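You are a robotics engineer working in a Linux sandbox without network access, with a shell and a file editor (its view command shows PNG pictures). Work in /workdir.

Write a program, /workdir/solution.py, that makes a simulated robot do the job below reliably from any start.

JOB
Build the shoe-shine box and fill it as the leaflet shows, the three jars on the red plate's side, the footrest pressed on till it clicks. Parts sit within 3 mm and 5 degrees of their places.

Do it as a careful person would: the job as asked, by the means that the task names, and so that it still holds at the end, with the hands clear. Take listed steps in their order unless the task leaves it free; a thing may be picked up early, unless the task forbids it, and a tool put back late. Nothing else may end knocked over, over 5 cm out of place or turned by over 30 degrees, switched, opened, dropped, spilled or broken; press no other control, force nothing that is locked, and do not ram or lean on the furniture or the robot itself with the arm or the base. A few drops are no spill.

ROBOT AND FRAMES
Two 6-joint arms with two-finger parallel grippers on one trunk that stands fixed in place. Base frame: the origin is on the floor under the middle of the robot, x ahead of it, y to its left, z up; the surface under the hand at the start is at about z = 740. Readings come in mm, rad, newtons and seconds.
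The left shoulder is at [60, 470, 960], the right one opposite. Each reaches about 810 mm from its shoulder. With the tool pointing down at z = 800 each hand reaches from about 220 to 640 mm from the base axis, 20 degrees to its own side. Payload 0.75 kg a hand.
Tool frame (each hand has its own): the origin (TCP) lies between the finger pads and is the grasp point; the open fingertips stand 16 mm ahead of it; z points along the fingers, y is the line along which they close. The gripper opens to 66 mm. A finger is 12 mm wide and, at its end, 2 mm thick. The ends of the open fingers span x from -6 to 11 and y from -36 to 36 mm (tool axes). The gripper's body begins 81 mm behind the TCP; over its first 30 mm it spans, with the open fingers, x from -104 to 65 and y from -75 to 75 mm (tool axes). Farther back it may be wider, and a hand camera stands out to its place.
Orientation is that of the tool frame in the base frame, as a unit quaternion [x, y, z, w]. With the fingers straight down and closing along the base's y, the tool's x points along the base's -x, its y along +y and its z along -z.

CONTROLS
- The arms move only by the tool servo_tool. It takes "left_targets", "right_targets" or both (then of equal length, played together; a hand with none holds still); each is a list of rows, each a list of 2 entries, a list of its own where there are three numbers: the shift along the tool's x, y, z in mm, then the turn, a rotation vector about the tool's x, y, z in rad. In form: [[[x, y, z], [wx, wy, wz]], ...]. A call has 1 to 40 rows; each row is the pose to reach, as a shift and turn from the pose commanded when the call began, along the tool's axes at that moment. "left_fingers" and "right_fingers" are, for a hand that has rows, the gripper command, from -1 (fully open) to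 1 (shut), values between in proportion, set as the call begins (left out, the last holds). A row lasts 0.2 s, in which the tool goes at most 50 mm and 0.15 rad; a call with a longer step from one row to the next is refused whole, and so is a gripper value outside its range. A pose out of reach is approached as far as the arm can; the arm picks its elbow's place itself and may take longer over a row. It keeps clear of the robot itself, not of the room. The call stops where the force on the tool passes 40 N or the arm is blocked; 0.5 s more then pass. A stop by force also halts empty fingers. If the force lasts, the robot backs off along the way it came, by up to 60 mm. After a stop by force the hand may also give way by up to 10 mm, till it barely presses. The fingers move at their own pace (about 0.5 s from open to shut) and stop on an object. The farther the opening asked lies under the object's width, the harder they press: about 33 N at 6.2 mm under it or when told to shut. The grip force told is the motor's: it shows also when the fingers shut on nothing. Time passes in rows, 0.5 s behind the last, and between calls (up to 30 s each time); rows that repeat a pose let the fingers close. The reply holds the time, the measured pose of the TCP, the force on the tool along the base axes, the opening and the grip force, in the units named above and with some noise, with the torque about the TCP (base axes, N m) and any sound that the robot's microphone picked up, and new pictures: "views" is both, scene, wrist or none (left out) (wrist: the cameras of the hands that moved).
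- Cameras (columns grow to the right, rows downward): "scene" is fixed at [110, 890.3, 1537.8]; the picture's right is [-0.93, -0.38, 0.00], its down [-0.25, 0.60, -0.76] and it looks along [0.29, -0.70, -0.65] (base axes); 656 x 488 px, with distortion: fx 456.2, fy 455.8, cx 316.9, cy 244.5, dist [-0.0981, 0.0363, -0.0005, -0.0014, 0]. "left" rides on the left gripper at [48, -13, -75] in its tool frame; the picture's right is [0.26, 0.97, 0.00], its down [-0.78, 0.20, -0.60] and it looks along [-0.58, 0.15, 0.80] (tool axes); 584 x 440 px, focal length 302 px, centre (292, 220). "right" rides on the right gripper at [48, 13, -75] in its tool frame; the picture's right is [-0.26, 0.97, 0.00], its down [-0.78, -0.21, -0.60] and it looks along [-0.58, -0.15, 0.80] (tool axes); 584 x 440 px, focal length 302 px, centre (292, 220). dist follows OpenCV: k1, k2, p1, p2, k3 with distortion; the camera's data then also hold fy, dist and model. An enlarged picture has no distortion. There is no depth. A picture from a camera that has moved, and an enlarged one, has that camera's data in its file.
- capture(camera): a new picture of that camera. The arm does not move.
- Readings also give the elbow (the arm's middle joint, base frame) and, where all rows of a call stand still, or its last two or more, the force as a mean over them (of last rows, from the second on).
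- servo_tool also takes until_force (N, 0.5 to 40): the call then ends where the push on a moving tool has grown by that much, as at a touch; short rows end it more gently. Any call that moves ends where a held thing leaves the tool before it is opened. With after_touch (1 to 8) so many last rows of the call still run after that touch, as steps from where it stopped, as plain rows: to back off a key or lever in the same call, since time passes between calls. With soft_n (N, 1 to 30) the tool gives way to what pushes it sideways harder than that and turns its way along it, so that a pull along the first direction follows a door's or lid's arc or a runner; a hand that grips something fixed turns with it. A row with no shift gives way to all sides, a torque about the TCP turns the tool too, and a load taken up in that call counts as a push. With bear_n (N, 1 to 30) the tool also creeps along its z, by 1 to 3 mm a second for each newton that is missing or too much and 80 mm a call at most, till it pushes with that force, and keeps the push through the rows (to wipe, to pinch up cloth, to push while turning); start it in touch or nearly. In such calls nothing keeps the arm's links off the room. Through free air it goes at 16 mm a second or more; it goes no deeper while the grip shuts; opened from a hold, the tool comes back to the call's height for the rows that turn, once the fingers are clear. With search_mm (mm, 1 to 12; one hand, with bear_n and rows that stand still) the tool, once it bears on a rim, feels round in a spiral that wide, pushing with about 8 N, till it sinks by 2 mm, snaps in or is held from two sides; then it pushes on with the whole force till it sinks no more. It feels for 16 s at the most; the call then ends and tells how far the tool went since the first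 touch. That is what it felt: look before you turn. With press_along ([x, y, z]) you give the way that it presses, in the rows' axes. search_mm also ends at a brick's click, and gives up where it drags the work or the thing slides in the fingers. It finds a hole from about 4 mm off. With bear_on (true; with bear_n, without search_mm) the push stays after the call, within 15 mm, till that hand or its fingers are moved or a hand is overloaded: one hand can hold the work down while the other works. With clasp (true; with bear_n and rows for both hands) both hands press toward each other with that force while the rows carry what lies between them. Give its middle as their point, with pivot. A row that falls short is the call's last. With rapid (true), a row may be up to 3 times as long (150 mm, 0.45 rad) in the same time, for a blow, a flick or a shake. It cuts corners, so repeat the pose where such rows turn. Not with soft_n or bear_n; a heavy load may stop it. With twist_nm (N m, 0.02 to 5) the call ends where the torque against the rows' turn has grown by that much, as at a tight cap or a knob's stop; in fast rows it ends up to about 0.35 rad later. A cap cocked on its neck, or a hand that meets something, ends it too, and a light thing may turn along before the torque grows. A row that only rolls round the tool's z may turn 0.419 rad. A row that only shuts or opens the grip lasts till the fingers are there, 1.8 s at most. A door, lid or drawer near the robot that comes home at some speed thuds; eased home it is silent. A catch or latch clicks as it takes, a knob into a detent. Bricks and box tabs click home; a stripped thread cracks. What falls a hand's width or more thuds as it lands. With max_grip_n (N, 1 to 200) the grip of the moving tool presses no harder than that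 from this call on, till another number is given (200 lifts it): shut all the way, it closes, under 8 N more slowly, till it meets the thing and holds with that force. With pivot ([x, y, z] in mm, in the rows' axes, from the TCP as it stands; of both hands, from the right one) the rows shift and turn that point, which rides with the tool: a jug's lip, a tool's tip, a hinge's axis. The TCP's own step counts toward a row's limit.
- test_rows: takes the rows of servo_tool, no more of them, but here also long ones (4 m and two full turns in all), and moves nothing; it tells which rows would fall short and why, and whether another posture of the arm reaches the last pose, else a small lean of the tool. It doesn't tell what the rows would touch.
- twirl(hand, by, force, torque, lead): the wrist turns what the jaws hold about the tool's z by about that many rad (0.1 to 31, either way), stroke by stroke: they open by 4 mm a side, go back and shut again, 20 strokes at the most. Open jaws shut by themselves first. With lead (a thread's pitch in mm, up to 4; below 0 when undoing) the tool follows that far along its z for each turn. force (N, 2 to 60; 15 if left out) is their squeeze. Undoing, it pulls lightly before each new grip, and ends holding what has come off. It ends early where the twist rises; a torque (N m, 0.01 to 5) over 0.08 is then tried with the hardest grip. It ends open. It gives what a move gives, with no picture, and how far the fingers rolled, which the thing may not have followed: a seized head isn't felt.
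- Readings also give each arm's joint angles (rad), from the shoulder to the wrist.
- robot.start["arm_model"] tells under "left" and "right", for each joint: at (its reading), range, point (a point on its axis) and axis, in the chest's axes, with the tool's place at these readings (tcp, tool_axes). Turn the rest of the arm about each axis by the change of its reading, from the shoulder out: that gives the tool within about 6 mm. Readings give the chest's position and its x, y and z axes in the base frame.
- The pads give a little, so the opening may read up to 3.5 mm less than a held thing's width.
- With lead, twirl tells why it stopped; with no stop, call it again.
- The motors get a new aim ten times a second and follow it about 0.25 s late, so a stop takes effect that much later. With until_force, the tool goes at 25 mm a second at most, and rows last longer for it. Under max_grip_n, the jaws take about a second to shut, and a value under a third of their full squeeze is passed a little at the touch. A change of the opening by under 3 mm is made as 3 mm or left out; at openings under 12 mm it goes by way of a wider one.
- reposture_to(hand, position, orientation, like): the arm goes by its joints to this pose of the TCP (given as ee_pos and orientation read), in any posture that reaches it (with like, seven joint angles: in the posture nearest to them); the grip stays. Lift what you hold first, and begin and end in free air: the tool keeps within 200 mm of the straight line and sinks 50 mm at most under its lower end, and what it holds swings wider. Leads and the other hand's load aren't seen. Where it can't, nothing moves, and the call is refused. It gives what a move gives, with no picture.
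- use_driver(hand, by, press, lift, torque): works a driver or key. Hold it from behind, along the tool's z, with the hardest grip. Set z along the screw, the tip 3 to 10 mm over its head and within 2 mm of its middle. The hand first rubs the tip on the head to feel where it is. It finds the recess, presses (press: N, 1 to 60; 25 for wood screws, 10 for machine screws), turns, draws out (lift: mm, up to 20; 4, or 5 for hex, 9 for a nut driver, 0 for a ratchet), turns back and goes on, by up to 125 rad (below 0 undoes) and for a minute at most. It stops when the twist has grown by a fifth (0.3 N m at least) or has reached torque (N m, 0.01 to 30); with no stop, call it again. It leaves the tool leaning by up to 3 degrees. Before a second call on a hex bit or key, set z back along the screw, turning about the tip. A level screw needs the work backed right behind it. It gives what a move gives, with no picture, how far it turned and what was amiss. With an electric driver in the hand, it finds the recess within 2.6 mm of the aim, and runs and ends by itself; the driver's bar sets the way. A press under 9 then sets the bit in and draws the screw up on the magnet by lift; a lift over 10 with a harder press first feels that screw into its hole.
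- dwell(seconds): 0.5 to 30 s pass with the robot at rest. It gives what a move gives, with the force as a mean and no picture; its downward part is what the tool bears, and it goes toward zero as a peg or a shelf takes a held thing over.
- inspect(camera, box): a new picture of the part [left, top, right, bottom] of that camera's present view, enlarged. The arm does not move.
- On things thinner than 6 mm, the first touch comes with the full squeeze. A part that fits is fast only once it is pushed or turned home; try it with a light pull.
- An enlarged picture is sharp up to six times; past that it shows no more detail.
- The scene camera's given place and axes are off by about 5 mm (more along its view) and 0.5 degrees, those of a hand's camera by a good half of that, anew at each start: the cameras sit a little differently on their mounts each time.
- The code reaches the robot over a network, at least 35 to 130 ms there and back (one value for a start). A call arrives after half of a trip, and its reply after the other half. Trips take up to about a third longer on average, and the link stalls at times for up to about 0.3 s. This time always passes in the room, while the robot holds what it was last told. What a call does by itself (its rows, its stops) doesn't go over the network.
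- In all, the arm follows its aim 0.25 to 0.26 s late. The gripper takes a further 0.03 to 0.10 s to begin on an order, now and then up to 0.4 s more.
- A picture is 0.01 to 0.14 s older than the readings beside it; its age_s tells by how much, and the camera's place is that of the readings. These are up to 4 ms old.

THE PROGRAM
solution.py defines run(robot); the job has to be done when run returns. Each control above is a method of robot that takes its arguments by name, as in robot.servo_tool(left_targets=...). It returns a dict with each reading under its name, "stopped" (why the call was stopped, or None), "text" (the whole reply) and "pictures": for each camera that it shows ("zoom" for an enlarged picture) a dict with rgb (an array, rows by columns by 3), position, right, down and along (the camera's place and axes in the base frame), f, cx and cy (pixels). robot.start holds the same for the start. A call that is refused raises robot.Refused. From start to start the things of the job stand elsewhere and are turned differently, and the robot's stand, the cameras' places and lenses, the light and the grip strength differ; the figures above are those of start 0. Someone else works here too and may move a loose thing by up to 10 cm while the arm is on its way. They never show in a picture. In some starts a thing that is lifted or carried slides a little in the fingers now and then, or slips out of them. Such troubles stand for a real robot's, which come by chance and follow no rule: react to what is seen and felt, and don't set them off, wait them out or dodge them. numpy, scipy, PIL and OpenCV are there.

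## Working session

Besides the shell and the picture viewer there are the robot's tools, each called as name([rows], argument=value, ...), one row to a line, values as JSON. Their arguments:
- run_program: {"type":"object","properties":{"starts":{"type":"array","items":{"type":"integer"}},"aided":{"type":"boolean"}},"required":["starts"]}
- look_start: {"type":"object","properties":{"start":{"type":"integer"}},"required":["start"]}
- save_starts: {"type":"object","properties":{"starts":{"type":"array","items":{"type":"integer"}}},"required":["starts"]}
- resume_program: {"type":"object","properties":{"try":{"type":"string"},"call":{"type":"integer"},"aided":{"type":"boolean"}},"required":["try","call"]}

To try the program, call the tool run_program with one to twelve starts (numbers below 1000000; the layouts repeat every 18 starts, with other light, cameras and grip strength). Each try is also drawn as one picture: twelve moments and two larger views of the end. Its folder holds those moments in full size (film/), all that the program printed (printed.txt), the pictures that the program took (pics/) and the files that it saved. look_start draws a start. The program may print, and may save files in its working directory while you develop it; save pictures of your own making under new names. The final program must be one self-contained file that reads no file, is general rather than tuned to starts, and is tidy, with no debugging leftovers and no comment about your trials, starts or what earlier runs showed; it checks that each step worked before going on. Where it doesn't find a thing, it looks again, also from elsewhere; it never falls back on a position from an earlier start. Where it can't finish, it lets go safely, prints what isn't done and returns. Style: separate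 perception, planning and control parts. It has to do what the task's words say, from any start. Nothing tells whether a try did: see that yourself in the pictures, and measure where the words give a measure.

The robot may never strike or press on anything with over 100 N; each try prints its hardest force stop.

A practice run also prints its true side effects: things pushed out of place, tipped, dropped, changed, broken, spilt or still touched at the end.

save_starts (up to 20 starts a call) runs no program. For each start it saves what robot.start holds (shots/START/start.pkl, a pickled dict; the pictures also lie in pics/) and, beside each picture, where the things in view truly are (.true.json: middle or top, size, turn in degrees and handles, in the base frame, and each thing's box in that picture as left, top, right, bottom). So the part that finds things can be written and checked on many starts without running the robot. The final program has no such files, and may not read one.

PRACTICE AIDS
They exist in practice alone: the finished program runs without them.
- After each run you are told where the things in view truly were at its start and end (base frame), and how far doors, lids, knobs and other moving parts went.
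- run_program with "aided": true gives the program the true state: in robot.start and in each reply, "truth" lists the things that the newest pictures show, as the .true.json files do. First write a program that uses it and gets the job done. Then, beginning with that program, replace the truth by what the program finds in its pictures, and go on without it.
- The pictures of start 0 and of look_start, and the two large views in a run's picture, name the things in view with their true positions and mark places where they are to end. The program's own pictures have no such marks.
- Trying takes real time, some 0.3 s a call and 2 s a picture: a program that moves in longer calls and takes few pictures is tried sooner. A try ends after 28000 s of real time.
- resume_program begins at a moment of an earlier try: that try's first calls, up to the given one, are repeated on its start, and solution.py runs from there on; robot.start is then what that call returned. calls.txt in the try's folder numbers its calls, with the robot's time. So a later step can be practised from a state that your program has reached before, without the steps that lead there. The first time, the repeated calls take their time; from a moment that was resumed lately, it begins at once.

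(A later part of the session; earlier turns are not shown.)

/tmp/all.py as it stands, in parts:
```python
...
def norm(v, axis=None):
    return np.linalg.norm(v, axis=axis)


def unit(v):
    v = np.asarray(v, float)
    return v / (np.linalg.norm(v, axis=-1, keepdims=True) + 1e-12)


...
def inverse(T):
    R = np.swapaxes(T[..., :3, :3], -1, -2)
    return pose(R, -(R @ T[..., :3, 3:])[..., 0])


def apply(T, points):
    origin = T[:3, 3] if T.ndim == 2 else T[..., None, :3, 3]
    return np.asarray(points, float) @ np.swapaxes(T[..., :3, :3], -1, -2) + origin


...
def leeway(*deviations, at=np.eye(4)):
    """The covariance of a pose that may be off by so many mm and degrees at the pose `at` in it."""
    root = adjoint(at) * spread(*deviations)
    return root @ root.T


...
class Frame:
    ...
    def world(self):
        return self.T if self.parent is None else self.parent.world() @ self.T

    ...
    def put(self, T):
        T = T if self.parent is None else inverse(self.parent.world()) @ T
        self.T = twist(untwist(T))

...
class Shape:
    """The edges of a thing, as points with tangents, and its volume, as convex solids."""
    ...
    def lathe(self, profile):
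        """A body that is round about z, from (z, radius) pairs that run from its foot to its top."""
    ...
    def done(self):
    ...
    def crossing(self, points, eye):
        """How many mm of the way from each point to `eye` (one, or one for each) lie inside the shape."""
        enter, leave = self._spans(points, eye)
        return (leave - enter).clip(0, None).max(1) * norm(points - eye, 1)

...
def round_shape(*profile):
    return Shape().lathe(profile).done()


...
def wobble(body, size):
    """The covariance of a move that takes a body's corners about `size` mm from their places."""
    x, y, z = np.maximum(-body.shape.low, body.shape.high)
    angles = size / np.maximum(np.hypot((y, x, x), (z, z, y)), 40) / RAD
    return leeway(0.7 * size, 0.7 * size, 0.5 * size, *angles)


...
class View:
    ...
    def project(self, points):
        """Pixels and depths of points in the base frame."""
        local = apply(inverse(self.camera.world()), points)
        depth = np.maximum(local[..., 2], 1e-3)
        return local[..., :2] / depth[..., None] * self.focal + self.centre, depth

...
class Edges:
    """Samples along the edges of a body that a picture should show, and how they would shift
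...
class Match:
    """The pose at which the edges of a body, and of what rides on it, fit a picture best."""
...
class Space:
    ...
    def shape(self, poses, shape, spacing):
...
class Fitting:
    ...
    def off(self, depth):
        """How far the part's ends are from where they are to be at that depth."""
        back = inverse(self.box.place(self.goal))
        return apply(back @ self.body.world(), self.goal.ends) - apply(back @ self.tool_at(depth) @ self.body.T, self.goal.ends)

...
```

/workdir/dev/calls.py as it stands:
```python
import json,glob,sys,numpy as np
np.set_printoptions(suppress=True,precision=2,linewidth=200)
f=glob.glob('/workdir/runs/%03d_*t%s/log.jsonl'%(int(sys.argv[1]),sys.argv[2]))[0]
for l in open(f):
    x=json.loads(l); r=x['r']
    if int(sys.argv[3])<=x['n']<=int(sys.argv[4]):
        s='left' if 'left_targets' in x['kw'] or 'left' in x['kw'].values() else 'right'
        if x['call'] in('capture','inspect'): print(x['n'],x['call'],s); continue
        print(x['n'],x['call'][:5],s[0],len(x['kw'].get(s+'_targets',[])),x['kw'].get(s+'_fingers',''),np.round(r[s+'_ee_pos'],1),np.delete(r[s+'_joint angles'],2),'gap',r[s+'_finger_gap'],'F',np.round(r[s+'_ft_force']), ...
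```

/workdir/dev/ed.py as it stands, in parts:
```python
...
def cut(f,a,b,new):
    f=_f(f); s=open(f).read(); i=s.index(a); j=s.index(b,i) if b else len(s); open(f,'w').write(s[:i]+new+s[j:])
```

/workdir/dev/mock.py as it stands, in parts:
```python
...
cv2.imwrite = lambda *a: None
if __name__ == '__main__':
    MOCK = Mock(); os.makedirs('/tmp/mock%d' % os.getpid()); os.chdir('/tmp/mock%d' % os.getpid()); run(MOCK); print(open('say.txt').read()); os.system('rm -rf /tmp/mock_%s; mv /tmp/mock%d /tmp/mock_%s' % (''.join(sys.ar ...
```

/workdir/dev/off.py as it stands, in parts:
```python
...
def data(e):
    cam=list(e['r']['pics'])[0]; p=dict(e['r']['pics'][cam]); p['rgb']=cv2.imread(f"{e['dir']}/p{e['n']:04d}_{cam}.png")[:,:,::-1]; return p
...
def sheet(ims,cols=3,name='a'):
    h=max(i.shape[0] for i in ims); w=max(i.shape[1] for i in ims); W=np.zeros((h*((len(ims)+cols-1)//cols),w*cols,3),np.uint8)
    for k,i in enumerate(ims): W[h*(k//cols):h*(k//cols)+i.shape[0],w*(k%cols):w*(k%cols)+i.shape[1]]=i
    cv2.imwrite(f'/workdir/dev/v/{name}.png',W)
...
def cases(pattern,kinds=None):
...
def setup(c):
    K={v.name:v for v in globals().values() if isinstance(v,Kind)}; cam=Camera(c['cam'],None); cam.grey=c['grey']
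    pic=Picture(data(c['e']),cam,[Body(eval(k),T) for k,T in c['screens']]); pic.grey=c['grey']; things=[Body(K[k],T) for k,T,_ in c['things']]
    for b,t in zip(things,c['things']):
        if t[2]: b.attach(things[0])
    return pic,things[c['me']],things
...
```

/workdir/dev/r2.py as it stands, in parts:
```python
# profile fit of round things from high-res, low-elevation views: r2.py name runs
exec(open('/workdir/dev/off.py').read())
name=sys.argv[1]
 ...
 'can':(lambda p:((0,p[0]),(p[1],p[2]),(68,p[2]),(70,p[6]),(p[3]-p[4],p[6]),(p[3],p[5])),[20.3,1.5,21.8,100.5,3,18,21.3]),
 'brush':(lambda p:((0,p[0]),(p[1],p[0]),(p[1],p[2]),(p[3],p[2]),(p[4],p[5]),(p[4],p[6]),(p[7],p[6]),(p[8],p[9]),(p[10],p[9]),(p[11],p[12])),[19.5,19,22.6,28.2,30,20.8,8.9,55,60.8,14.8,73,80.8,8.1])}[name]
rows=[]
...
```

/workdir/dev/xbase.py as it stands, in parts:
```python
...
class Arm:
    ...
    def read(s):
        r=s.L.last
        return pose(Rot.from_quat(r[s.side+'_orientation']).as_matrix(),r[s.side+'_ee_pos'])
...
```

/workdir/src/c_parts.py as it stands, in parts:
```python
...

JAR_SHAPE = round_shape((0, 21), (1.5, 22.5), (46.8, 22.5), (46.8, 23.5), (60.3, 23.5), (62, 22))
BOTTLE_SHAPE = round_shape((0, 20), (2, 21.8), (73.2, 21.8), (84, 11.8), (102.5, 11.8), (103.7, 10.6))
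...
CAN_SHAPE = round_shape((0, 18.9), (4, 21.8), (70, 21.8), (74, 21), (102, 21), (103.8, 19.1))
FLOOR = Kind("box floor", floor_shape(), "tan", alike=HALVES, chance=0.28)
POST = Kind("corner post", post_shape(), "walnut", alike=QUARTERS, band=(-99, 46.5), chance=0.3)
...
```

View /workdir/dev/v/a.png

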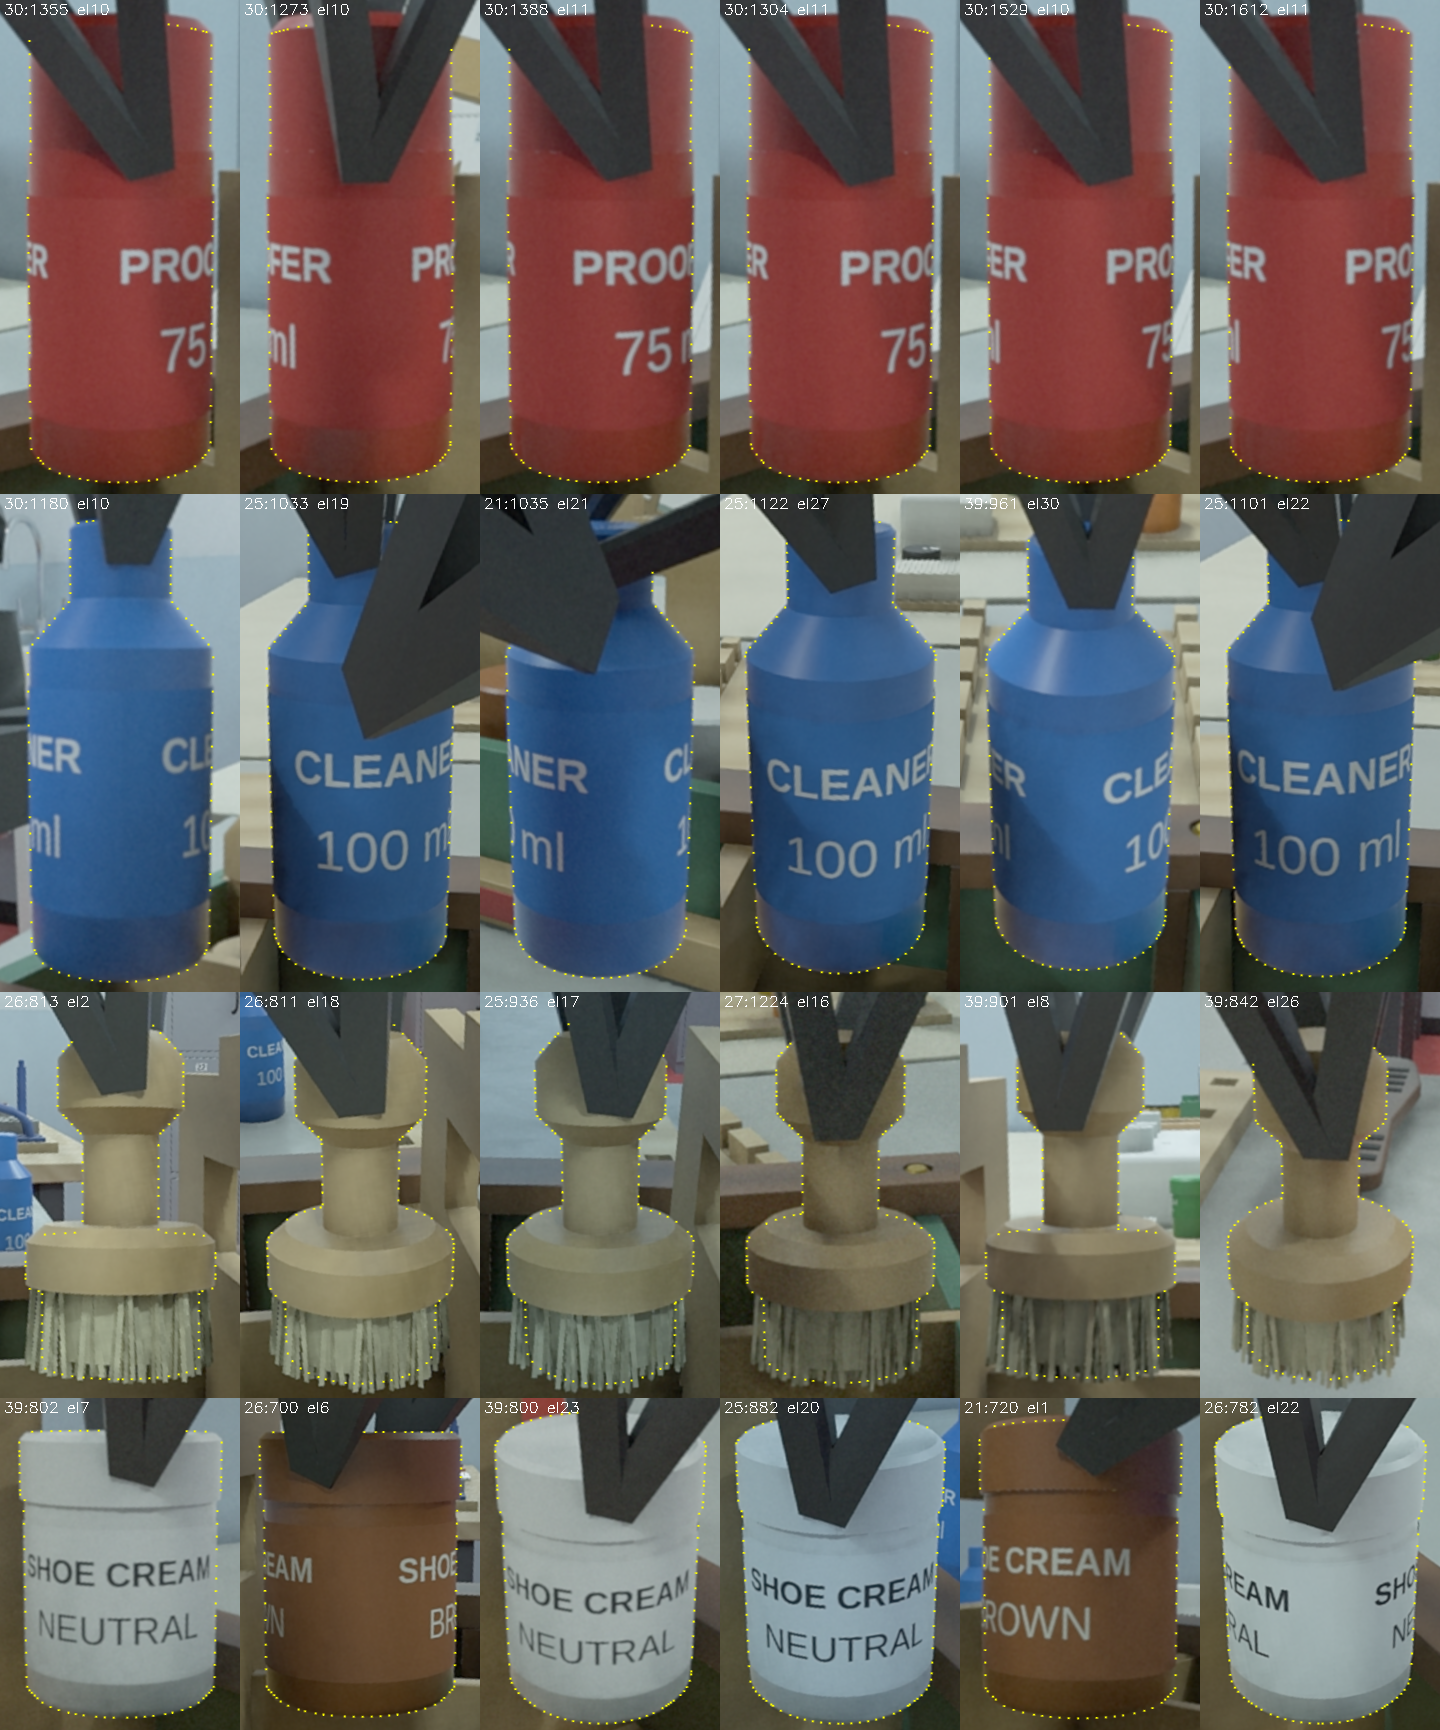

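```bash
cd /workdir; cat > dev/r3.py <<'E'
exec(open('/workdir/dev/off.py').read())
def show(name,prof,ids,k=7,rings=()):
    sh=round_shape(*prof); ims=[]
    for c in cases('02[6-9]*',[name]):
        if c['id'] not in ids: continue
        pic,b,things=setup(c); b.shape=sh
        for w in (3,1.5,.7): m=Match(b,pic,wobble(b,w)+leeway(.1,.1,w,.1,.1,.1),things); b.put(m.T)
        T=b.world(); cam=pic.camera.world(); mid=apply(T,b.shape.middle); z=unit(mid-cam[:3,3]); x=unit(np.cross(z,T[:3,2])); R=np.c_[x,np.cross(z,x),z]; F=k*norm(mid-cam[:3,3]); hh=int(b.shape.high[2]*k*1.14+50)
        K=np.array([[pic.focal,0,pic.centre[0]],[0,pic.focal,pic.centre[1]],[0,0,1]]); V=np.array([[F,0,26*k],[0,F,hh/2],[0,0,1]])
        H=K@cam[:3,:3].T@R@np.linalg.inv(V); im=cv2.warpPerspective(data(c['e'])['rgb'][:,:,::-1].copy(),H,(52*k,hh),flags=cv2.WARP_INVERSE_MAP|cv2.INTER_CUBIC)
        im=(255*(im/255.)**.65).astype(np.uint8); e=Edges(pic,b,[],b); px=[e.pixels]; a=np.arange(0,6.28,.16)
        for zz,r in rings:
            P=np.c_[r*np.cos(a),r*np.sin(a),zz+0*a]; eye=apply(inverse(T),cam[:3,3]); P=P[sh.crossing(P*(1.01,1.01,1)+(0,0,.05),eye)<.3]; px.append(pic.project(apply(T,P))[0])
        for n,p in enumerate(px):
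            q=np.c_[p,np.ones(len(p))]@np.linalg.inv(H).T
            for u in q[:,:2]/q[:,2:]: cv2.circle(im,tuple((u*16).round().astype(int)),9,(255,255,0) if n else (0,255,255),-1,cv2.LINE_AA,4)
        cv2.putText(im,'%s %.2f'%(c['id'],m.support),(3,14),0,.5,(255,255,255)); ims.append(im)
    return ims
if __name__=='__main__':
    ims=show('can',((0,19.8),(2,21.6),(70,21.6),(70,21.1),(99,21.1),(102,17.8)),['39:1056','39:1219','30:1433','39:1001'],rings=((99,21.1),(102,17.8),(70,21.6)))
    sheet(ims,4)
E
python3 dev/r3.py
```

```text
(no output)
```

View /workdir/dev/v/a.png

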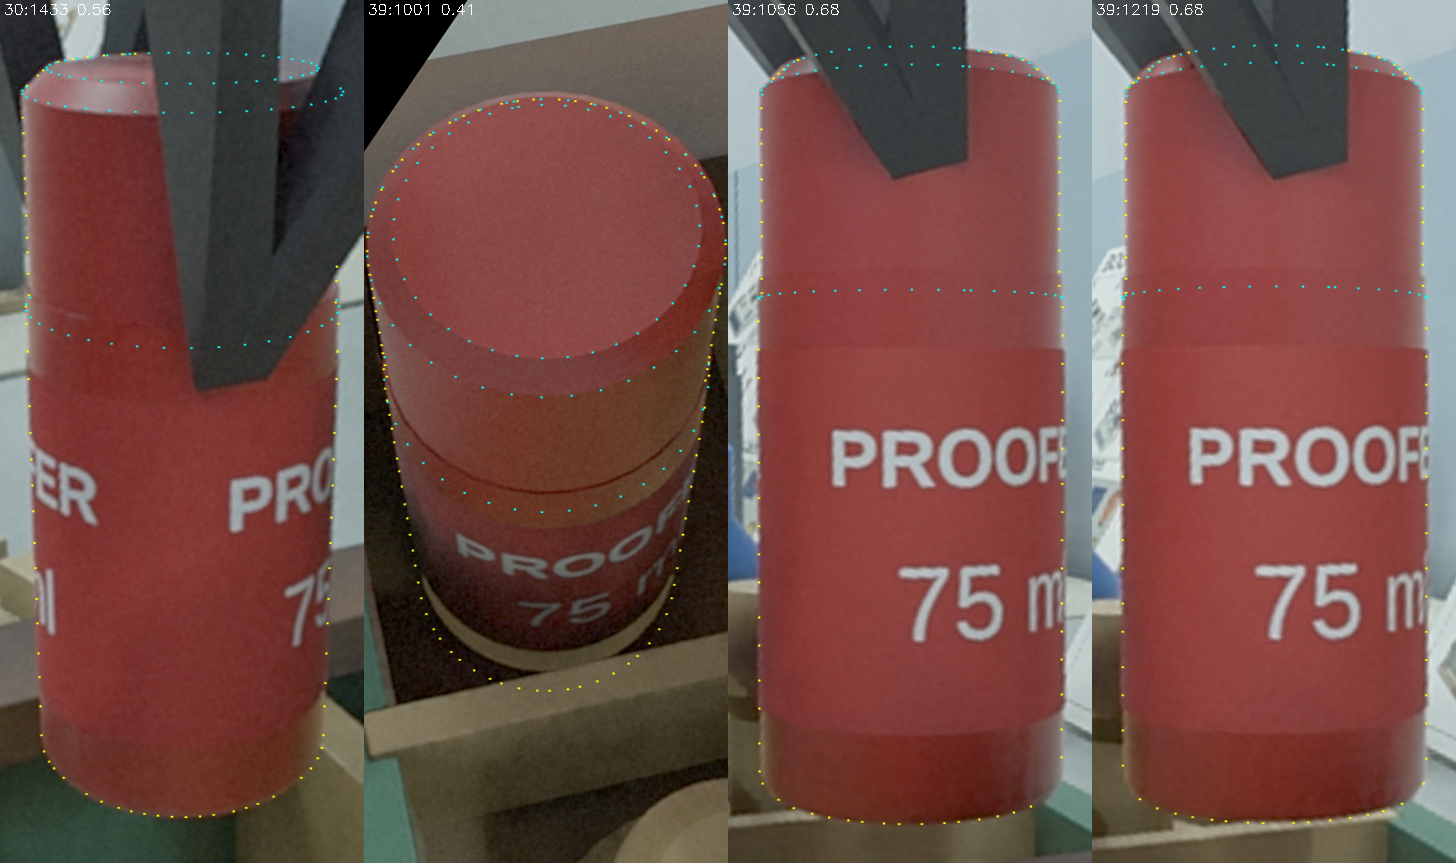

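```bash
cd /workdir; awk -F'[][]' '$2>=1640' runs/029_start30/say.txt | cut -c1-420 | grep -v "   at\|hover"; grep -n "set down\|left True" runs/029_start30/say.txt | awk -F'[][]' '$2>800 && $2<1260' | cut -c1-100; python3 dev/show.py 0.6 4 29:30:1697 1703 1705 1712 1740 1747 1752 1760
```

```text
[1661] footrest [ 0.1 -0.5  2.3  0.1 -0.2  3.4] [-3.7 -5.6  2. ] hand [  -3.2    0.1   45.     0.8 -123.9    0.9]
[1665] footrest [0.6 0.  1.2 0.6 0.  1.4] [1.3 1.  3.7] hand [  -2.9   -0.1   44.9    0.9 -123.6    0.7]
[1666]   ! servo_tool None {'heard': 'snap'}
[1666] push 10 [ 1.   8.5 15.6] [ 9.55 11.5 ]
[1671] left True 1.5 mm 0.6 deg
[1671] CHECKPOINT footrest[ 0.   1.1  0.7 -0.4 -0.1 -0. ] cpu 495 t=2944
[1693] searched {} [('corner post', array([516.52,  26.33, 759.29,  -0.  ,  -0.  ,   1.42]))]
[1693] final [('corne', '0.7/0.2'), ('corne', '1.8/1.0'), ('corne', '0.9/0.4'), ('corne', '0.5/0.5'), ('long ', '1.0/0.3'), ('long ', '0.6/0.4'), ('short', '0.3/0.4'), ('short', '1.0/0.5'), ('divid', '0.3/0.1'), ('divid', '0.2/0.1'), ('handl', '0.4/0.2'), ('rail', '0.6/0.3'), ('rail', '0.8/0.6'), ('brown', '2.6/0.5'), ('black', '1.0/0.3'), ('white', '0.4/0.4'), ('brush', '2.3/0.3'), ('bottl', '0.9/0.2'), ('footr', '0
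[1693] pick can left [ 0.    0.   85.    2.35  1.81 -0.31]
[1705] place
[1705] SETBACK the left arm finds no way
[1706] place
[1720] set down [ 1.24 -0.9  -4.07] low -4.2 tilt 0.5
[1725] set down [ 1.68 -0.92 -4.25] low -4.3 tilt 0.3
[1730] set down [ 1.01 -0.63 -4.42] low -4.4 tilt 0.2
[1736] left True 4.4 mm 1.3 deg
[1736] SETBACK the can does not sit right
[1736] pick can left [ 0.    0.   85.    2.35  1.81 -0.31]
[1747] place
[1747] SETBACK the left arm finds no way
[1764] set down [ 1.76 -3.77 -1.4 ] low -1.4 tilt 0.1
[1771] set down [-0.41 -0.14 -1.77] low -2.0 tilt 0.6
[1854] searched {} [('corner post', array([653.65,  28.61, 796.84,  -1.81,   0.51,  -0.04]))]
[1854] SETBACK there is no way to take the corner post
[1854] SETBACK there is no way to take the corner post
[1854] SETBACK there is no way to take the corner post
[1934] searched {} [('corner post', array([653.13,  26.94, 796.76,  -1.77,   0.55,  -0.01]))]
[1934] SETBACK there is no way to take the corner post
[1934] SETBACK there is no way to take the corner post
[1934] SETBACK there is no way to take the corner post
[1956] searched {} [('corner post', array([653.1 ,  26.94, 796.78,  -1.77,   0.55,  -0.01]))]
[1956] SETBACK there is no way to take the corner post
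[1956] CHECKPOINT FAIL Setback('there is no way to take the corner post') t=3516
199:[830] left True 1.1 mm 0.1 deg
203:[857] set down [-0.23  0.27  1.03] low 0.8 tilt 0.7
206:[884] set down [ 0.76 -0.97 -0.2 ] low -0.4 tilt 0.6
207:[891] set down [ 0.28 -2.12 -0.01] low 0.0 tilt 0.1
208:[899] set down [-1.28 -0.79 -0.02] low -0.3 tilt 1.0
209:[903] left True 2.1 mm 0.2 deg
213:[931] set down [1.68 2.03 4.89] low 5.0 tilt 6.6
214:[935] set down [ 3.51 -1.8   0.97] low 1.0 tilt 6.8
215:[939] set down [ 1.03 -0.17  1.63] low 1.7 tilt 6.9
216:[945] left True 3.0 mm 0.5 deg
220:[975] set down [ 0.11  0.34 -0.25] low -0.5 tilt 0.8
221:[981] left True 1.1 mm 0.5 deg
225:[1008] set down [-0.75  0.79  1.79] low 1.5 tilt 0.9
228:[1037] set down [ 2.74 -1.48  0.23] low -0.2 tilt 1.2
229:[1044] set down [ 2.65 -1.89  0.38] low -0.1 tilt 1.5
230:[1050] set down [ 2.65 -1.41  0.4 ] low 0.2 tilt 0.5
231:[1056] left True 3.4 mm 0.2 deg
235:[1084] set down [ 1.57 -0.25  0.19] low 0.1 tilt 0.4
236:[1088] set down [-0.26 -0.11  0.27] low 0.1 tilt 0.4
237:[1092] left True 0.8 mm 0.5 deg
241:[1122] set down [0.11 1.18 0.89] low 0.8 tilt 0.2
242:[1126] left True 2.3 mm 1.5 deg
246:[1155] set down [-0.79  0.16 -2.16] low -2.3 tilt 0.5
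247:[1161] left True 2.7 mm 0.6 deg
251:[1187] set down [ 0.36 -1.1   0.45] low 0.3 tilt 0.5
252:[1191] left True 1.3 mm 1.4 deg
256:[1221] set down [ 0.02  0.3  -1.83] low -1.9 tilt 0.2
259:[1251] set down [-0.67 -0.63 -2.76] low -2.8 tilt 0.2
260:[1257] left True 3.1 mm 1.1 deg
```

View /workdir/dev/v/a.png

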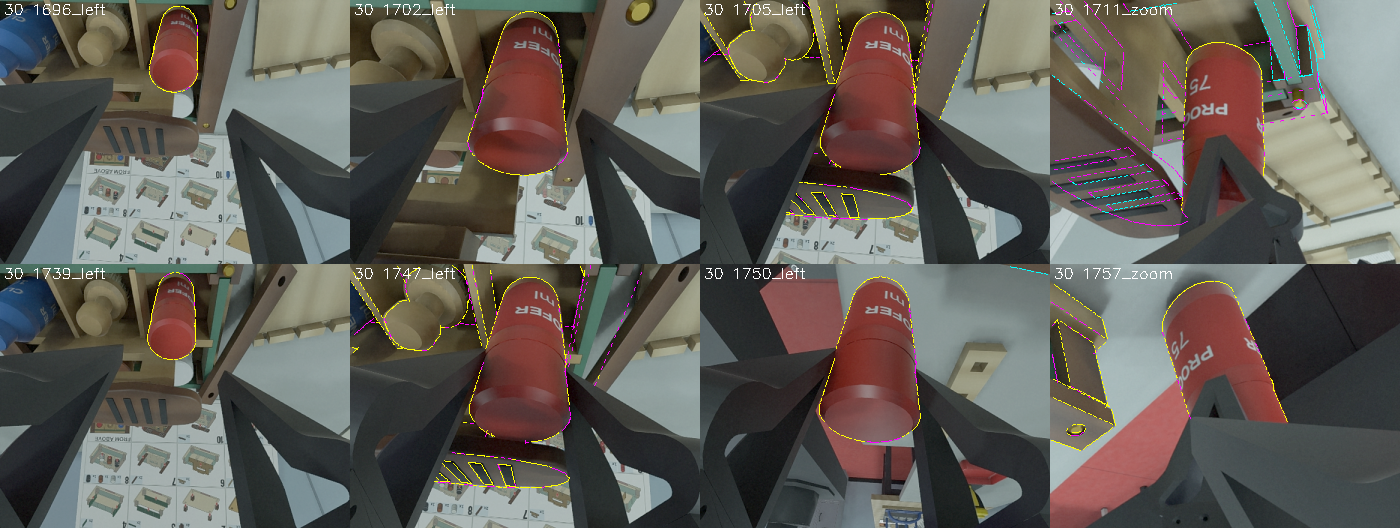

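```bash
cd /workdir; sed -n '/^class Shape/,$p' src/a_geometry.py; cat src/d_belief.py | sed -n 8,92p; python3 dev/calls.py 29 30 1030 1052 | cut -c1-190
```

```text
class Shape:
    """The edges of a thing, as points with tangents, and its volume, as convex solids."""

    def __init__(self):
        self.points = np.zeros((0, 3))
        self.tangents = np.zeros((0, 3))
        self.outward = np.zeros((0, 3))
        self.edge = np.zeros(0, int)
        self.profile = None
        self.solids = []
        self.corners = []

    def _add_edge(self, points, tangents, outward):
        number = self.edge[-1] + 1 if len(self.edge) else 0
        self.points = np.vstack([self.points, points])
        self.tangents = np.vstack([self.tangents, np.broadcast_to(tangents, points.shape)])
        self.outward = np.vstack([self.outward, np.broadcast_to(outward, points.shape)])
        self.edge = np.r_[self.edge, np.full(len(points), number)]

    def line(self, a, b, outward=(0, 0, 1)):
        a, b = vec(*a), vec(*b)
        length = norm(b - a)
        margin = min(1.0, 0.3 * length)
        along = np.linspace(margin, length - margin, max(2, int(length)))
        self._add_edge(a + along[:, None] * unit(b - a), unit(b - a), unit(outward))
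        return self

    def ring(self, z, radius, x=0.0, y=0.0, facing=1.0):
        """A level circle; a radius below zero makes it the rim of a hole."""
        a = np.linspace(0, 2 * np.pi, max(24, int(6 * abs(radius))), endpoint=False)
        radial = np.c_[np.cos(a), np.sin(a), 0 * a]
        self._add_edge(vec(x, y, z) + radius * radial, np.cross(UP, radial), unit(radial + facing * UP))
        return self

    def outline(self, corners, z, facing=1.0):
        """Edges along a level polygon, whose corners run anticlockwise round the material."""
        for a, b in zip(corners, np.roll(corners, -1, axis=0)):
            self.line((*a, z), (*b, z), unit((b[1] - a[1], a[0] - b[0], 0)) + facing * UP)
        return self

    def solid(self, corners):
        corners = np.array(corners, float)
        planes = ConvexHull(corners).equations
        _, first = np.unique(planes.round(5), axis=0, return_index=True)
        self.solids.append(planes[first])
        self.corners.append(corners)
        return self

    def block(self, box):
        return self.solid(list(itertools.product(box[0:2], box[2:4], box[4:6])))

    def lathe(self, profile):
        """A body that is round about z, from (z, radius) pairs that run from its foot to its top."""
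        a = np.linspace(0, 2 * np.pi, 16, endpoint=False)
        for (z0, r0), (z1, r1) in zip(profile[:-1], profile[1:]):
            if z1 > z0:
                self.solid([(r * np.cos(t), r * np.sin(t), z) for z, r in ((z0, r0), (z1, r1)) for t in a])
        self.profile = np.array([(profile[0][0], 0), *profile, (profile[-1][0], 0)], float)
        return self

    def carved(self, add, cut=()):
        """A body of the boxes `add` less the boxes `cut`, each (x0, x1, y0, y1, z0, z1)."""
        boxes = np.array(list(add) + list(cut), float)
        grid = [np.unique(boxes[:, 2 * k:2 * k + 2]) for k in range(3)]
        full = np.zeros([len(g) - 1 for g in grid], bool)
        for n, box in enumerate(boxes):
            full[tuple(slice(*np.searchsorted(grid[k], box[2 * k:2 * k + 2])) for k in range(3))] = n < len(add)
        self._carved_edges(grid, np.pad(full, 1))
        self._carved_solids(grid, full)
        return self

    def _carved_edges(self, grid, full):
        signs = np.array([[-1, -1], [-1, 1], [1, -1], [1, 1]])
        for k in range(3):
            u, v = [axis for axis in range(3) if axis != k]
            cells = full.transpose(u, v, k)
            for i, j in itertools.product(range(len(grid[u])), range(len(grid[v]))):
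                around = [tuple(c) for c in cells[i:i + 2, j:j + 2, 1:-1].reshape(4, -1).T]
                start = 0
                for filled, run in itertools.groupby(around):
                    end = start + len(list(run))
                    if sum(filled) == 1:
                        a, b, outward = np.zeros((3, 3))
                        a[[u, v, k]] = grid[u][i], grid[v][j], grid[k][start]
                        b[[u, v, k]] = grid[u][i], grid[v][j], grid[k][end]
                        outward[[u, v]] = -signs[filled.index(True)]
                        self.line(a, b, outward)
                    start = end

    def _carved_solids(self, grid, full):
        todo = full.copy()
        while todo.any():
            low = np.argwhere(todo)[0]
            span = np.array([low, low + 1])
            for k, (end, step) in itertools.product(range(3), ((1, 1), (0, -1))):
                while 0 <= span[end, k] + step <= full.shape[k]:
                    span[end, k] += step
                    if not full[tuple(map(slice, *span))].all():
                        span[end, k] -= step
                        break
            todo[tuple(map(slice, *span))] = False
            self.block([grid[k][span[end, k]] for k in range(3) for end in (0, 1)])

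    def done(self):
        corners = np.vstack(self.corners)
        self.low, self.high = corners.min(0), corners.max(0)
        self.middle = (self.low + self.high) / 2
        self.radius = norm(self.high - self.low) / 2
        self.planes = np.vstack(self.solids)
        self.first_plane = np.cumsum([0] + [len(s) for s in self.solids[:-1]])
        return self

    def skin(self, spacing):
        """Points all over the surface, about `spacing` apart."""
        points = [np.vstack(self.corners)]
        for corners in self.corners:
            for a, b, c in corners[ConvexHull(corners).simplices]:
                n = int(2 * max(norm(a - b), norm(b - c), norm(a - c)) / spacing) + 1
                i, j = np.triu_indices(n + 1)
                points.append(a + np.outer(i / n, b - a) + np.outer(1 - j / n, c - a))
        points = np.vstack(points)
        points = points[self.distance(points) > -0.01]
        return points[np.unique((points / spacing).round(), axis=0, return_index=True)[1]]

    def spots(self):
        """Some points spread evenly through the volume."""
        points = np.random.default_rng(0).uniform(self.low, self.high, (3000, 3))
        return points[self.distance(points) < 0][:120]

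    def contour(self, eye):
        """Edge points, tangents, outward directions and edge numbers as seen from `eye`."""
        parts = [(self.points, self.tangents, self.outward, self.edge)]
        if self.profile is not None:
            for n, (z, r, a, along, outward) in enumerate(self._silhouette(eye)):
                radial = np.c_[np.cos(a), np.sin(a), 0 * a]
                axes = np.stack([np.broadcast_to(UP, radial.shape), radial, np.cross(UP, radial)], 2)
                points = np.outer(z, UP) + r[:, None] * radial
                parts.append((points, axes @ along, axes @ outward, np.full(len(z), 1000 + n)))
        return [np.concatenate(column) for column in zip(*parts)]

    def _silhouette(self, eye):
        """Runs of the round body's outline: heights, radii and angles, then the tangent and the
        outward direction, each as (up, out, round)."""
        away, bearing = np.hypot(eye[0], eye[1]) + 1e-6, np.arctan2(eye[1], eye[0])
        steps = np.diff(self.profile, axis=0)
        normals = unit(steps[:, ::-1] * (-1, 1))
        level = (normals * self.profile[:-1]).sum(1) - normals[:, 0] * eye[2]
        limits = np.arccos(np.clip(level / (normals[:, 1] * away + 1e-9), -1, 1))
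        for k, side in itertools.product(range(len(steps)), (-1, 1)):
            if 0 < limits[k] < np.pi and norm(steps[k]) > 3:
                along = unit(steps[k])
                z, r = (self.profile[k] + np.outer(np.arange(0.7, norm(steps[k]) - 0.5), along)).T
                yield z, r, np.full(len(z), bearing + side * limits[k]), np.r_[along, 0], np.r_[normals[k], 0]
            if k and steps[k - 1] @ normals[k] > 0:
                z, r = self.profile[k]
                low, high = sorted(limits[k - 1:k + 1])
                a = bearing + side * np.arange(low + 0.5 / r, high, 1 / r)
                yield np.full(len(a), z), np.full(len(a), r), a, UP, np.r_[unit(normals[k - 1] + normals[k]), 0]

    def _spans(self, points, eye):
        """Where, as shares of the way from each point to `eye`, that way enters and leaves each solid."""
        a = points @ self.planes[:, :3].T + self.planes[:, 3]
        b = eye @ self.planes[:, :3].T + self.planes[:, 3]
        slope = np.where(np.abs(a - b) < 1e-9, 1e-9, a - b)
        t = a / slope
        enter = np.maximum.reduceat(np.where(slope > 0, t, 0), self.first_plane, axis=1).clip(0, None)
        leave = np.minimum.reduceat(np.where(slope < 0, t, 1), self.first_plane, axis=1).clip(None, 1)
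        return enter, leave

    def crossing(self, points, eye):
        """How many mm of the way from each point to `eye` (one, or one for each) lie inside the shape."""
        enter, leave = self._spans(points, eye)
        return (leave - enter).clip(0, None).max(1) * norm(points - eye, 1)

    def free_share(self, points, eye):
        """What share of the way from `eye` to each point lies before the shape."""
        enter, leave = self._spans(points, eye)
        return 1 - np.where(leave > enter, leave, 0).max(1)

    def distance(self, points):
        """A lower bound of each point's distance from the shape, below zero inside it."""
        a = points @ self.planes[:, :3].T + self.planes[:, 3]
        return np.maximum.reduceat(a, self.first_plane, axis=1).min(1)
    """A Kalman filter over the small errors of all frames: arms, cameras and things."""

    def __init__(self):
        self.P = np.zeros((0, 0))
        self.slots = {}

    def add(self, frame, deviations):
        """Begins anew with a frame, whose errors have these standard deviations."""
        if frame not in self.slots:
            self.slots[frame] = slice(len(self.P), len(self.P) + len(deviations))
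            self.P = np.pad(self.P, (0, len(deviations)))
        self.fade(frame, 0.0, deviations)

    def begin(self, frame, covariance):
        self.add(frame, np.zeros(6))
        self.P[self.slots[frame], self.slots[frame]] = covariance

    def remove(self, frame):
        gone = self.slots.pop(frame)
        self.P = np.delete(np.delete(self.P, gone, 0), gone, 1)
        size = gone.stop - gone.start
        self.slots = {f: s if s.start < gone.start else slice(s.start - size, s.stop - size)
                      for f, s in self.slots.items()}

    def save(self):
        return self.P.copy(), {frame: dict(vars(frame)) for frame in self.slots}

    def restore(self, saved):
        self.P = saved[0].copy()
        for frame, state in saved[1].items():
            vars(frame).update(state)

    def fade(self, frame, kept, deviations):
        """Keeps a share of a frame's errors and adds fresh ones."""
        slot = self.slots[frame]
        scale = np.ones(len(self.P))
        scale[slot] = kept
        self.P *= np.outer(scale, scale)
        self.P[slot, slot] += np.diag(np.square(deviations))

    def loosen(self, frame, covariance):
        """Allows for an unknown small move of a frame."""
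        self.P[self.slots[frame], self.slots[frame]] += covariance

    def jacobian(self, frame, reference=None):
        """How the errors move `frame` against `reference`, in the frame's own axes."""
        J = np.zeros((6, len(self.P)))
        chain, other = frame.chain(), reference.chain() if reference else []
        for link in chain + other:
            if link in self.slots and (link in chain) != (link in other):
                J[:, self.slots[link]] = link.motions() * (1 if link in chain else -1)
        return adjoint(inverse(frame.world())) @ J

    def doubt(self, frame, reference=None):
        J = self.jacobian(frame, reference)
        return J @ self.P @ J.T

    def attach(self, frame, parent):
        J = self.jacobian(frame, parent)
        change = np.eye(len(self.P))
        change[self.slots[frame]] = J
        self.P = change @ self.P @ change.T
        frame.attach(parent)

    def turn(self, frame, change):
        """Gives a frame other axes, without moving what is known of its errors."""
        slot = self.slots[frame]
        self.P[slot] = adjoint(inverse(change)) @ self.P[slot]
        self.P[:, slot] = self.P[:, slot] @ adjoint(inverse(change)).T
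        frame.T = frame.T @ change

    def update(self, frame, reference, measured, information, pull=0.0):
        """Takes in a measurement of `frame` in `reference`, given by its information matrix and
        its gradient `pull` at the pose `measured`."""
        made = np.zeros(len(self.P))
        for _ in range(2):
            J = self.jacobian(frame, reference)
            gain = self.P @ J.T @ np.linalg.inv(np.eye(6) + information @ J @ self.P @ J.T)
            lack = untwist(inverse(frame.world()) @ reference.world() @ measured)
            step = gain @ (information @ (lack + J @ made) + pull) - made
            for link, slot in self.slots.items():
                link.correct(step[slot])
            made += step
        self.P -= gain @ information @ J @ self.P
        self.P = (self.P + self.P.T) / 2
1030 inspect right
1031 servo l 13  [504.  238.5 837.1] [0.4  0.68 1.31 0.21 1.21 1.23] gap 45.9 F [ 2. -1.  1.]  
1032 inspect right
1033 servo l 3  [510.2 237.6 836.8] [0.4  0.7  1.28 0.21 1.21 1.24] gap 45.9 F [-2.  1.  0.]  
1034 servo l 4  [505.3 240.1 833. ] [0.4  0.69 1.31 0.2  1.2  1.24] gap 45.9 F [11. -5. -3.]  
1035 servo l 3  [505.4 239.4 833.5] [0.4  0.69 1.31 0.2  1.2  1.24] gap 45.9 F [-8.  3. -1.]  
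1036 servo l 4  [507.8 237.7 830.3] [0.4  0.7  1.3  0.21 1.19 1.23] gap 45.9 F [-8.  3.  1.]  
1037 inspect right
1038 servo l 4  [507.4 237.9 835.9] [0.4  0.7  1.29 0.22 1.22 1.23] gap 45.9 F [ 1. -1. -6.]  
1039 servo l 3  [505.1 239.9 833.2] [0.39 0.69 1.3  0.22 1.21 1.23] gap 45.9 F [ 5. -2. -3.]  
1040 servo l 3  [506.5 239.5 834.9] [0.39 0.69 1.3  0.22 1.21 1.23] gap 45.9 F [-9.  4. -1.]  
1041 servo l 3  [506.7 238.8 835.6] [0.4  0.69 1.29 0.22 1.22 1.23] gap 45.9 F [-10.   4.   0.]  
1042 servo l 5  [505.1 238.3 830. ] [0.4  0.7  1.3  0.23 1.2  1.22] gap 45.9 F [ 5. -2. 12.]  
1043 servo l 4  [508.1 237.3 830.4] [0.4  0.7  1.3  0.23 1.19 1.22] gap 45.9 F [-9.  4.  4.]  
1044 inspect right
1045 servo l 4  [506.1 237.1 831.9] [0.39 0.71 1.28 0.24 1.23 1.22] gap 45.9 F [-6.  2.  0.]  
1046 servo l 4  [503.1 239.4 830.9] [0.39 0.71 1.29 0.24 1.23 1.21] gap 45.9 F [11. -6. -4.]  
1047 servo l 4  [507.8 237.7 834.7] [0.39 0.7  1.28 0.24 1.23 1.21] gap 45.9 F [-1. -0. -5.]  
1048 servo l 3  [503.7 239.9 832.3] [0.39 0.7  1.3  0.24 1.23 1.21] gap 45.9 F [10. -4. -4.]  
1049 servo l 4  [508.7 238.  830.5] [0.39 0.71 1.28 0.24 1.22 1.21] gap 45.9 F [-10.   4.   1.]  
1050 inspect right
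1051 servo l 2  [509.  237.8 830.4] [0.39 0.71 1.28 0.24 1.22 1.21] gap 45.9 F [ 1. -0. -2.]  
1052 servo l 3 -0.815 [508.5 237.4 829.9] [0.39 0.71 1.28 0.25 1.21 1.21] gap 59.7 F [ 8. -3. -0.]  
```

```bash
cd /workdir; python3 - <<'E'
s=open('dev/r2.py').read()
a=s.index(" 'brush':"); b=s.index("rows=[]")
s=s[:a]+""" 'brush':(lambda p:((19,p[0]),(p[1],p[0]),(p[2],p[3]),(p[4],p[5]),(p[6],p[5]),(p[7],p[8]),(p[9],p[8]),(p[10],p[11])),[22.5,28.4,31,19.5,33,9,54.3,60.6,14.9,72.7,80.1,7.9])}[name]
if name=='brush': round_shape=lambda *p: Shape().lathe(((0,20.5),(19,20.5))).lathe(p).done()
"""+s[b:]
open('dev/r2.py','w').write(s)
E
timeout 500 python3 dev/r2.py brush '02[6-9]*'; python3 - <<'E'
exec(open('/workdir/dev/r3.py').read().split("if __name__")[0])
E
```

```text
22 0.7278261594592944
brush [22.4 28.5 31.2 19.5 32.7  9.  54.3 60.5 14.8 72.3 80.1  7.8] 0.725 [0.42 0.5  0.5  0.52 0.63]
brush [22.4 28.6 31.4 19.5 32.9  8.9 54.3 60.4 14.8 72.4 79.9  7.9] 0.732 [0.44 0.5  0.51 0.53 0.64]
brush [22.4 28.4 31.3 19.5 32.5  9.  54.3 60.3 14.9 72.8 79.7  8.3] 0.732 [0.44 0.5  0.53 0.53 0.63]
brush [22.5 28.6 31.4 19.5 32.5  9.  54.4 60.5 14.9 72.8 79.7  8.3] 0.738 [0.47 0.51 0.52 0.53 0.62]
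```

View /workdir/dev/v/brush.png

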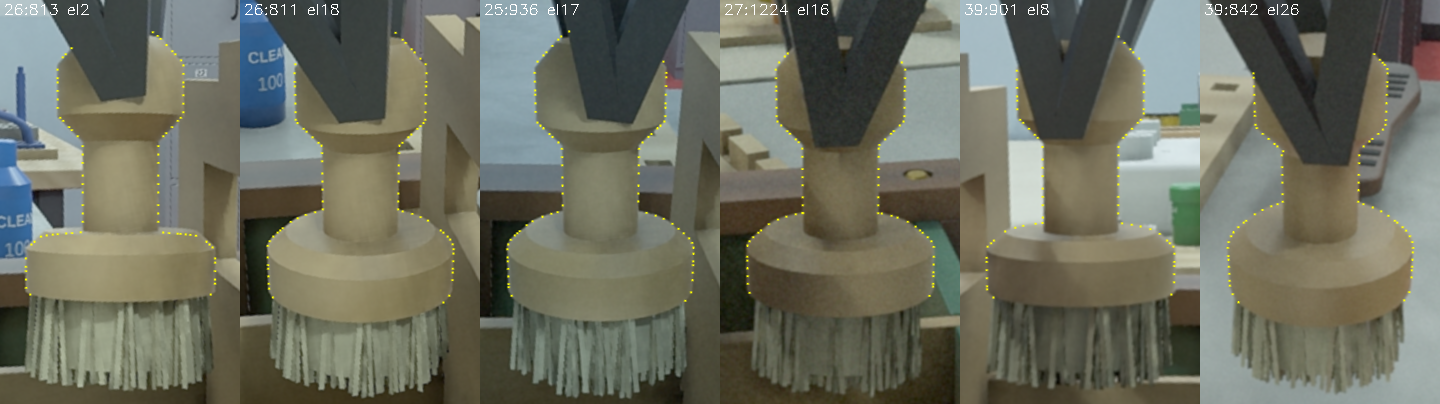

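```bash
cd /workdir; cat dev/ed.py
python3 - <<'E'
exec(open('/workdir/dev/ed.py').read())
cut('c_','JAR_SHAPE =','FLOOR = Kind','''JAR_SHAPE = round_shape((0, 20.6), (2.1, 22.6), (47.1, 22.6), (47.1, 23.5), (60.5, 23.5), (62, 21.9))
BOTTLE_SHAPE = round_shape((0, 20.2), (2.2, 21.7), (73.2, 21.7), (84.5, 11.8), (100.6, 11.8), (102, 10.4))
BRUSH_SHAPE = Shape().lathe([(0, 20.5), (19, 20.5)]).lathe(
    [(19, 22.5), (28.6, 22.5), (32, 19), (32, 9), (54.4, 9), (60.5, 14.9), (72.8, 14.9), (80, 8.1)]).done()
CAN_SHAPE = round_shape((0, 19.8), (2, 21.7), (71, 21.7), (74, 21.1), (98.6, 21.1), (102, 17.8))
''')
E
sed -n 1,151p src/b_robot.py | grep -n "^def \|^class \|^[A-Z_]* =" ; grep -n "^def " src/a_geometry.py | cut -d: -f2 | tr '\n' ' '; sed -n '/^def level_doubt/,/^$/p;/^def leeway/,/^$/p;/^def spread/,/^$/p' src/a_geometry.py
```

```text
import glob
def _f(f): return '/workdir/'+f if '/' in f else glob.glob('/workdir/src/'+f+'*')[0]
def sub(f,a,b,cnt=1):
    f=_f(f); s=open(f).read(); assert a in s,(f,a); open(f,'w').write(s.replace(a,b,cnt))
def cut(f,a,b,new):
    f=_f(f); s=open(f).read(); i=s.index(a); j=s.index(b,i) if b else len(s); open(f,'w').write(s[:i]+new+s[j:])
7:SIDES = ("left", "right")
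8:SHOULDER = {"left": vec(60, 470, 960), "right": vec(60, -470, 960)}
9:HANDED = {"left": -1.0, "right": 1.0}
11:JOINT_AXES = (2, 1, 1, 0, 1, 0)
12:JOINT_LOW = vec(-0.9, -1.7, 0.26, -2.9, 0.2, -2.95)
13:JOINT_HIGH = vec(2.2, 1.208, 2.7, 2.9, 2.1, 2.95)
14:FLANGE = pose(rot_y(np.pi / 2), (HAND_LENGTH, 0, 0))
15:FINGERS_DOWN = np.diag([-1.0, 1.0, -1.0])
16:FINGER_TIP = vec(3.3, 0, 16)
17:FULL_GAP = 66.0
18:CAMERA_MOUNT = {"left": pose(rot_exp(vec(-31.2, -24.0, 72.42) * RAD), (48.3, -13, -74.8)),
23:def joint_frames(side, q):
34:def tool_pose(side, q):
38:def joint_motions(side, q):
44:def joints_for(side, T):
60:def joint_room(q):
65:def weight_torques(q):
76:def tool_turn(heading, lean):
81:def finger_shape(sign):
95:FINGER_SHAPES = {sign: finger_shape(sign) for sign in (-1, 1)}
96:PALM_SHAPE = (Shape().block((-16, 28, -77, 77, -105, -80)).block((28, 66, -36, 36, -108, -74))
98:FOREARM_SHAPE = Shape().block((-35, FOREARM, -36, 36, -28, 28)).done()
99:UPPER_ARM_SHAPE = Shape().block((-30, 30, -45, 45, 0, 330)).block((-30, 90, -45, 45, 270, 330)).done()
102:class Linkage(Frame):
def vec(*values) def norm(v, axis=None) def unit(v) def wrap(angle, period=2 * np.pi) def rotation(axis, angle) def rot_exp(w) def rot_log(R) def pose(R=np.eye(3), p=(0, 0, 0)) def shift(x=0.0, y=0.0, z=0.0) def upright(x, y, z, yaw=0.0) def inverse(T) def apply(T, points) def adjoint(T) def twist(d) def untwist(T) def yaw_of(T) def tilt_of(T) def spread(x, y, z, rx, ry, rz) def leeway(*deviations, at=np.eye(4)) def level_doubt(T, across, up, tilt, yaw) def spread(x, y, z, rx, ry, rz):
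    """Standard deviations of a pose, given in mm and degrees."""
    return vec(x, y, z, rx * RAD, ry * RAD, rz * RAD)

def leeway(*deviations, at=np.eye(4)):
    """The covariance of a pose that may be off by so many mm and degrees at the pose `at` in it."""
    root = adjoint(at) * spread(*deviations)
    return root @ root.T

def level_doubt(T, across, up, tilt, yaw):
    """The covariance, in its own axes, of a thing that may be off so much in the room's axes."""
    root = np.kron(np.eye(2), T[:3, :3].T) * spread(across, across, up, tilt, tilt, yaw)
    return root @ root.T
```

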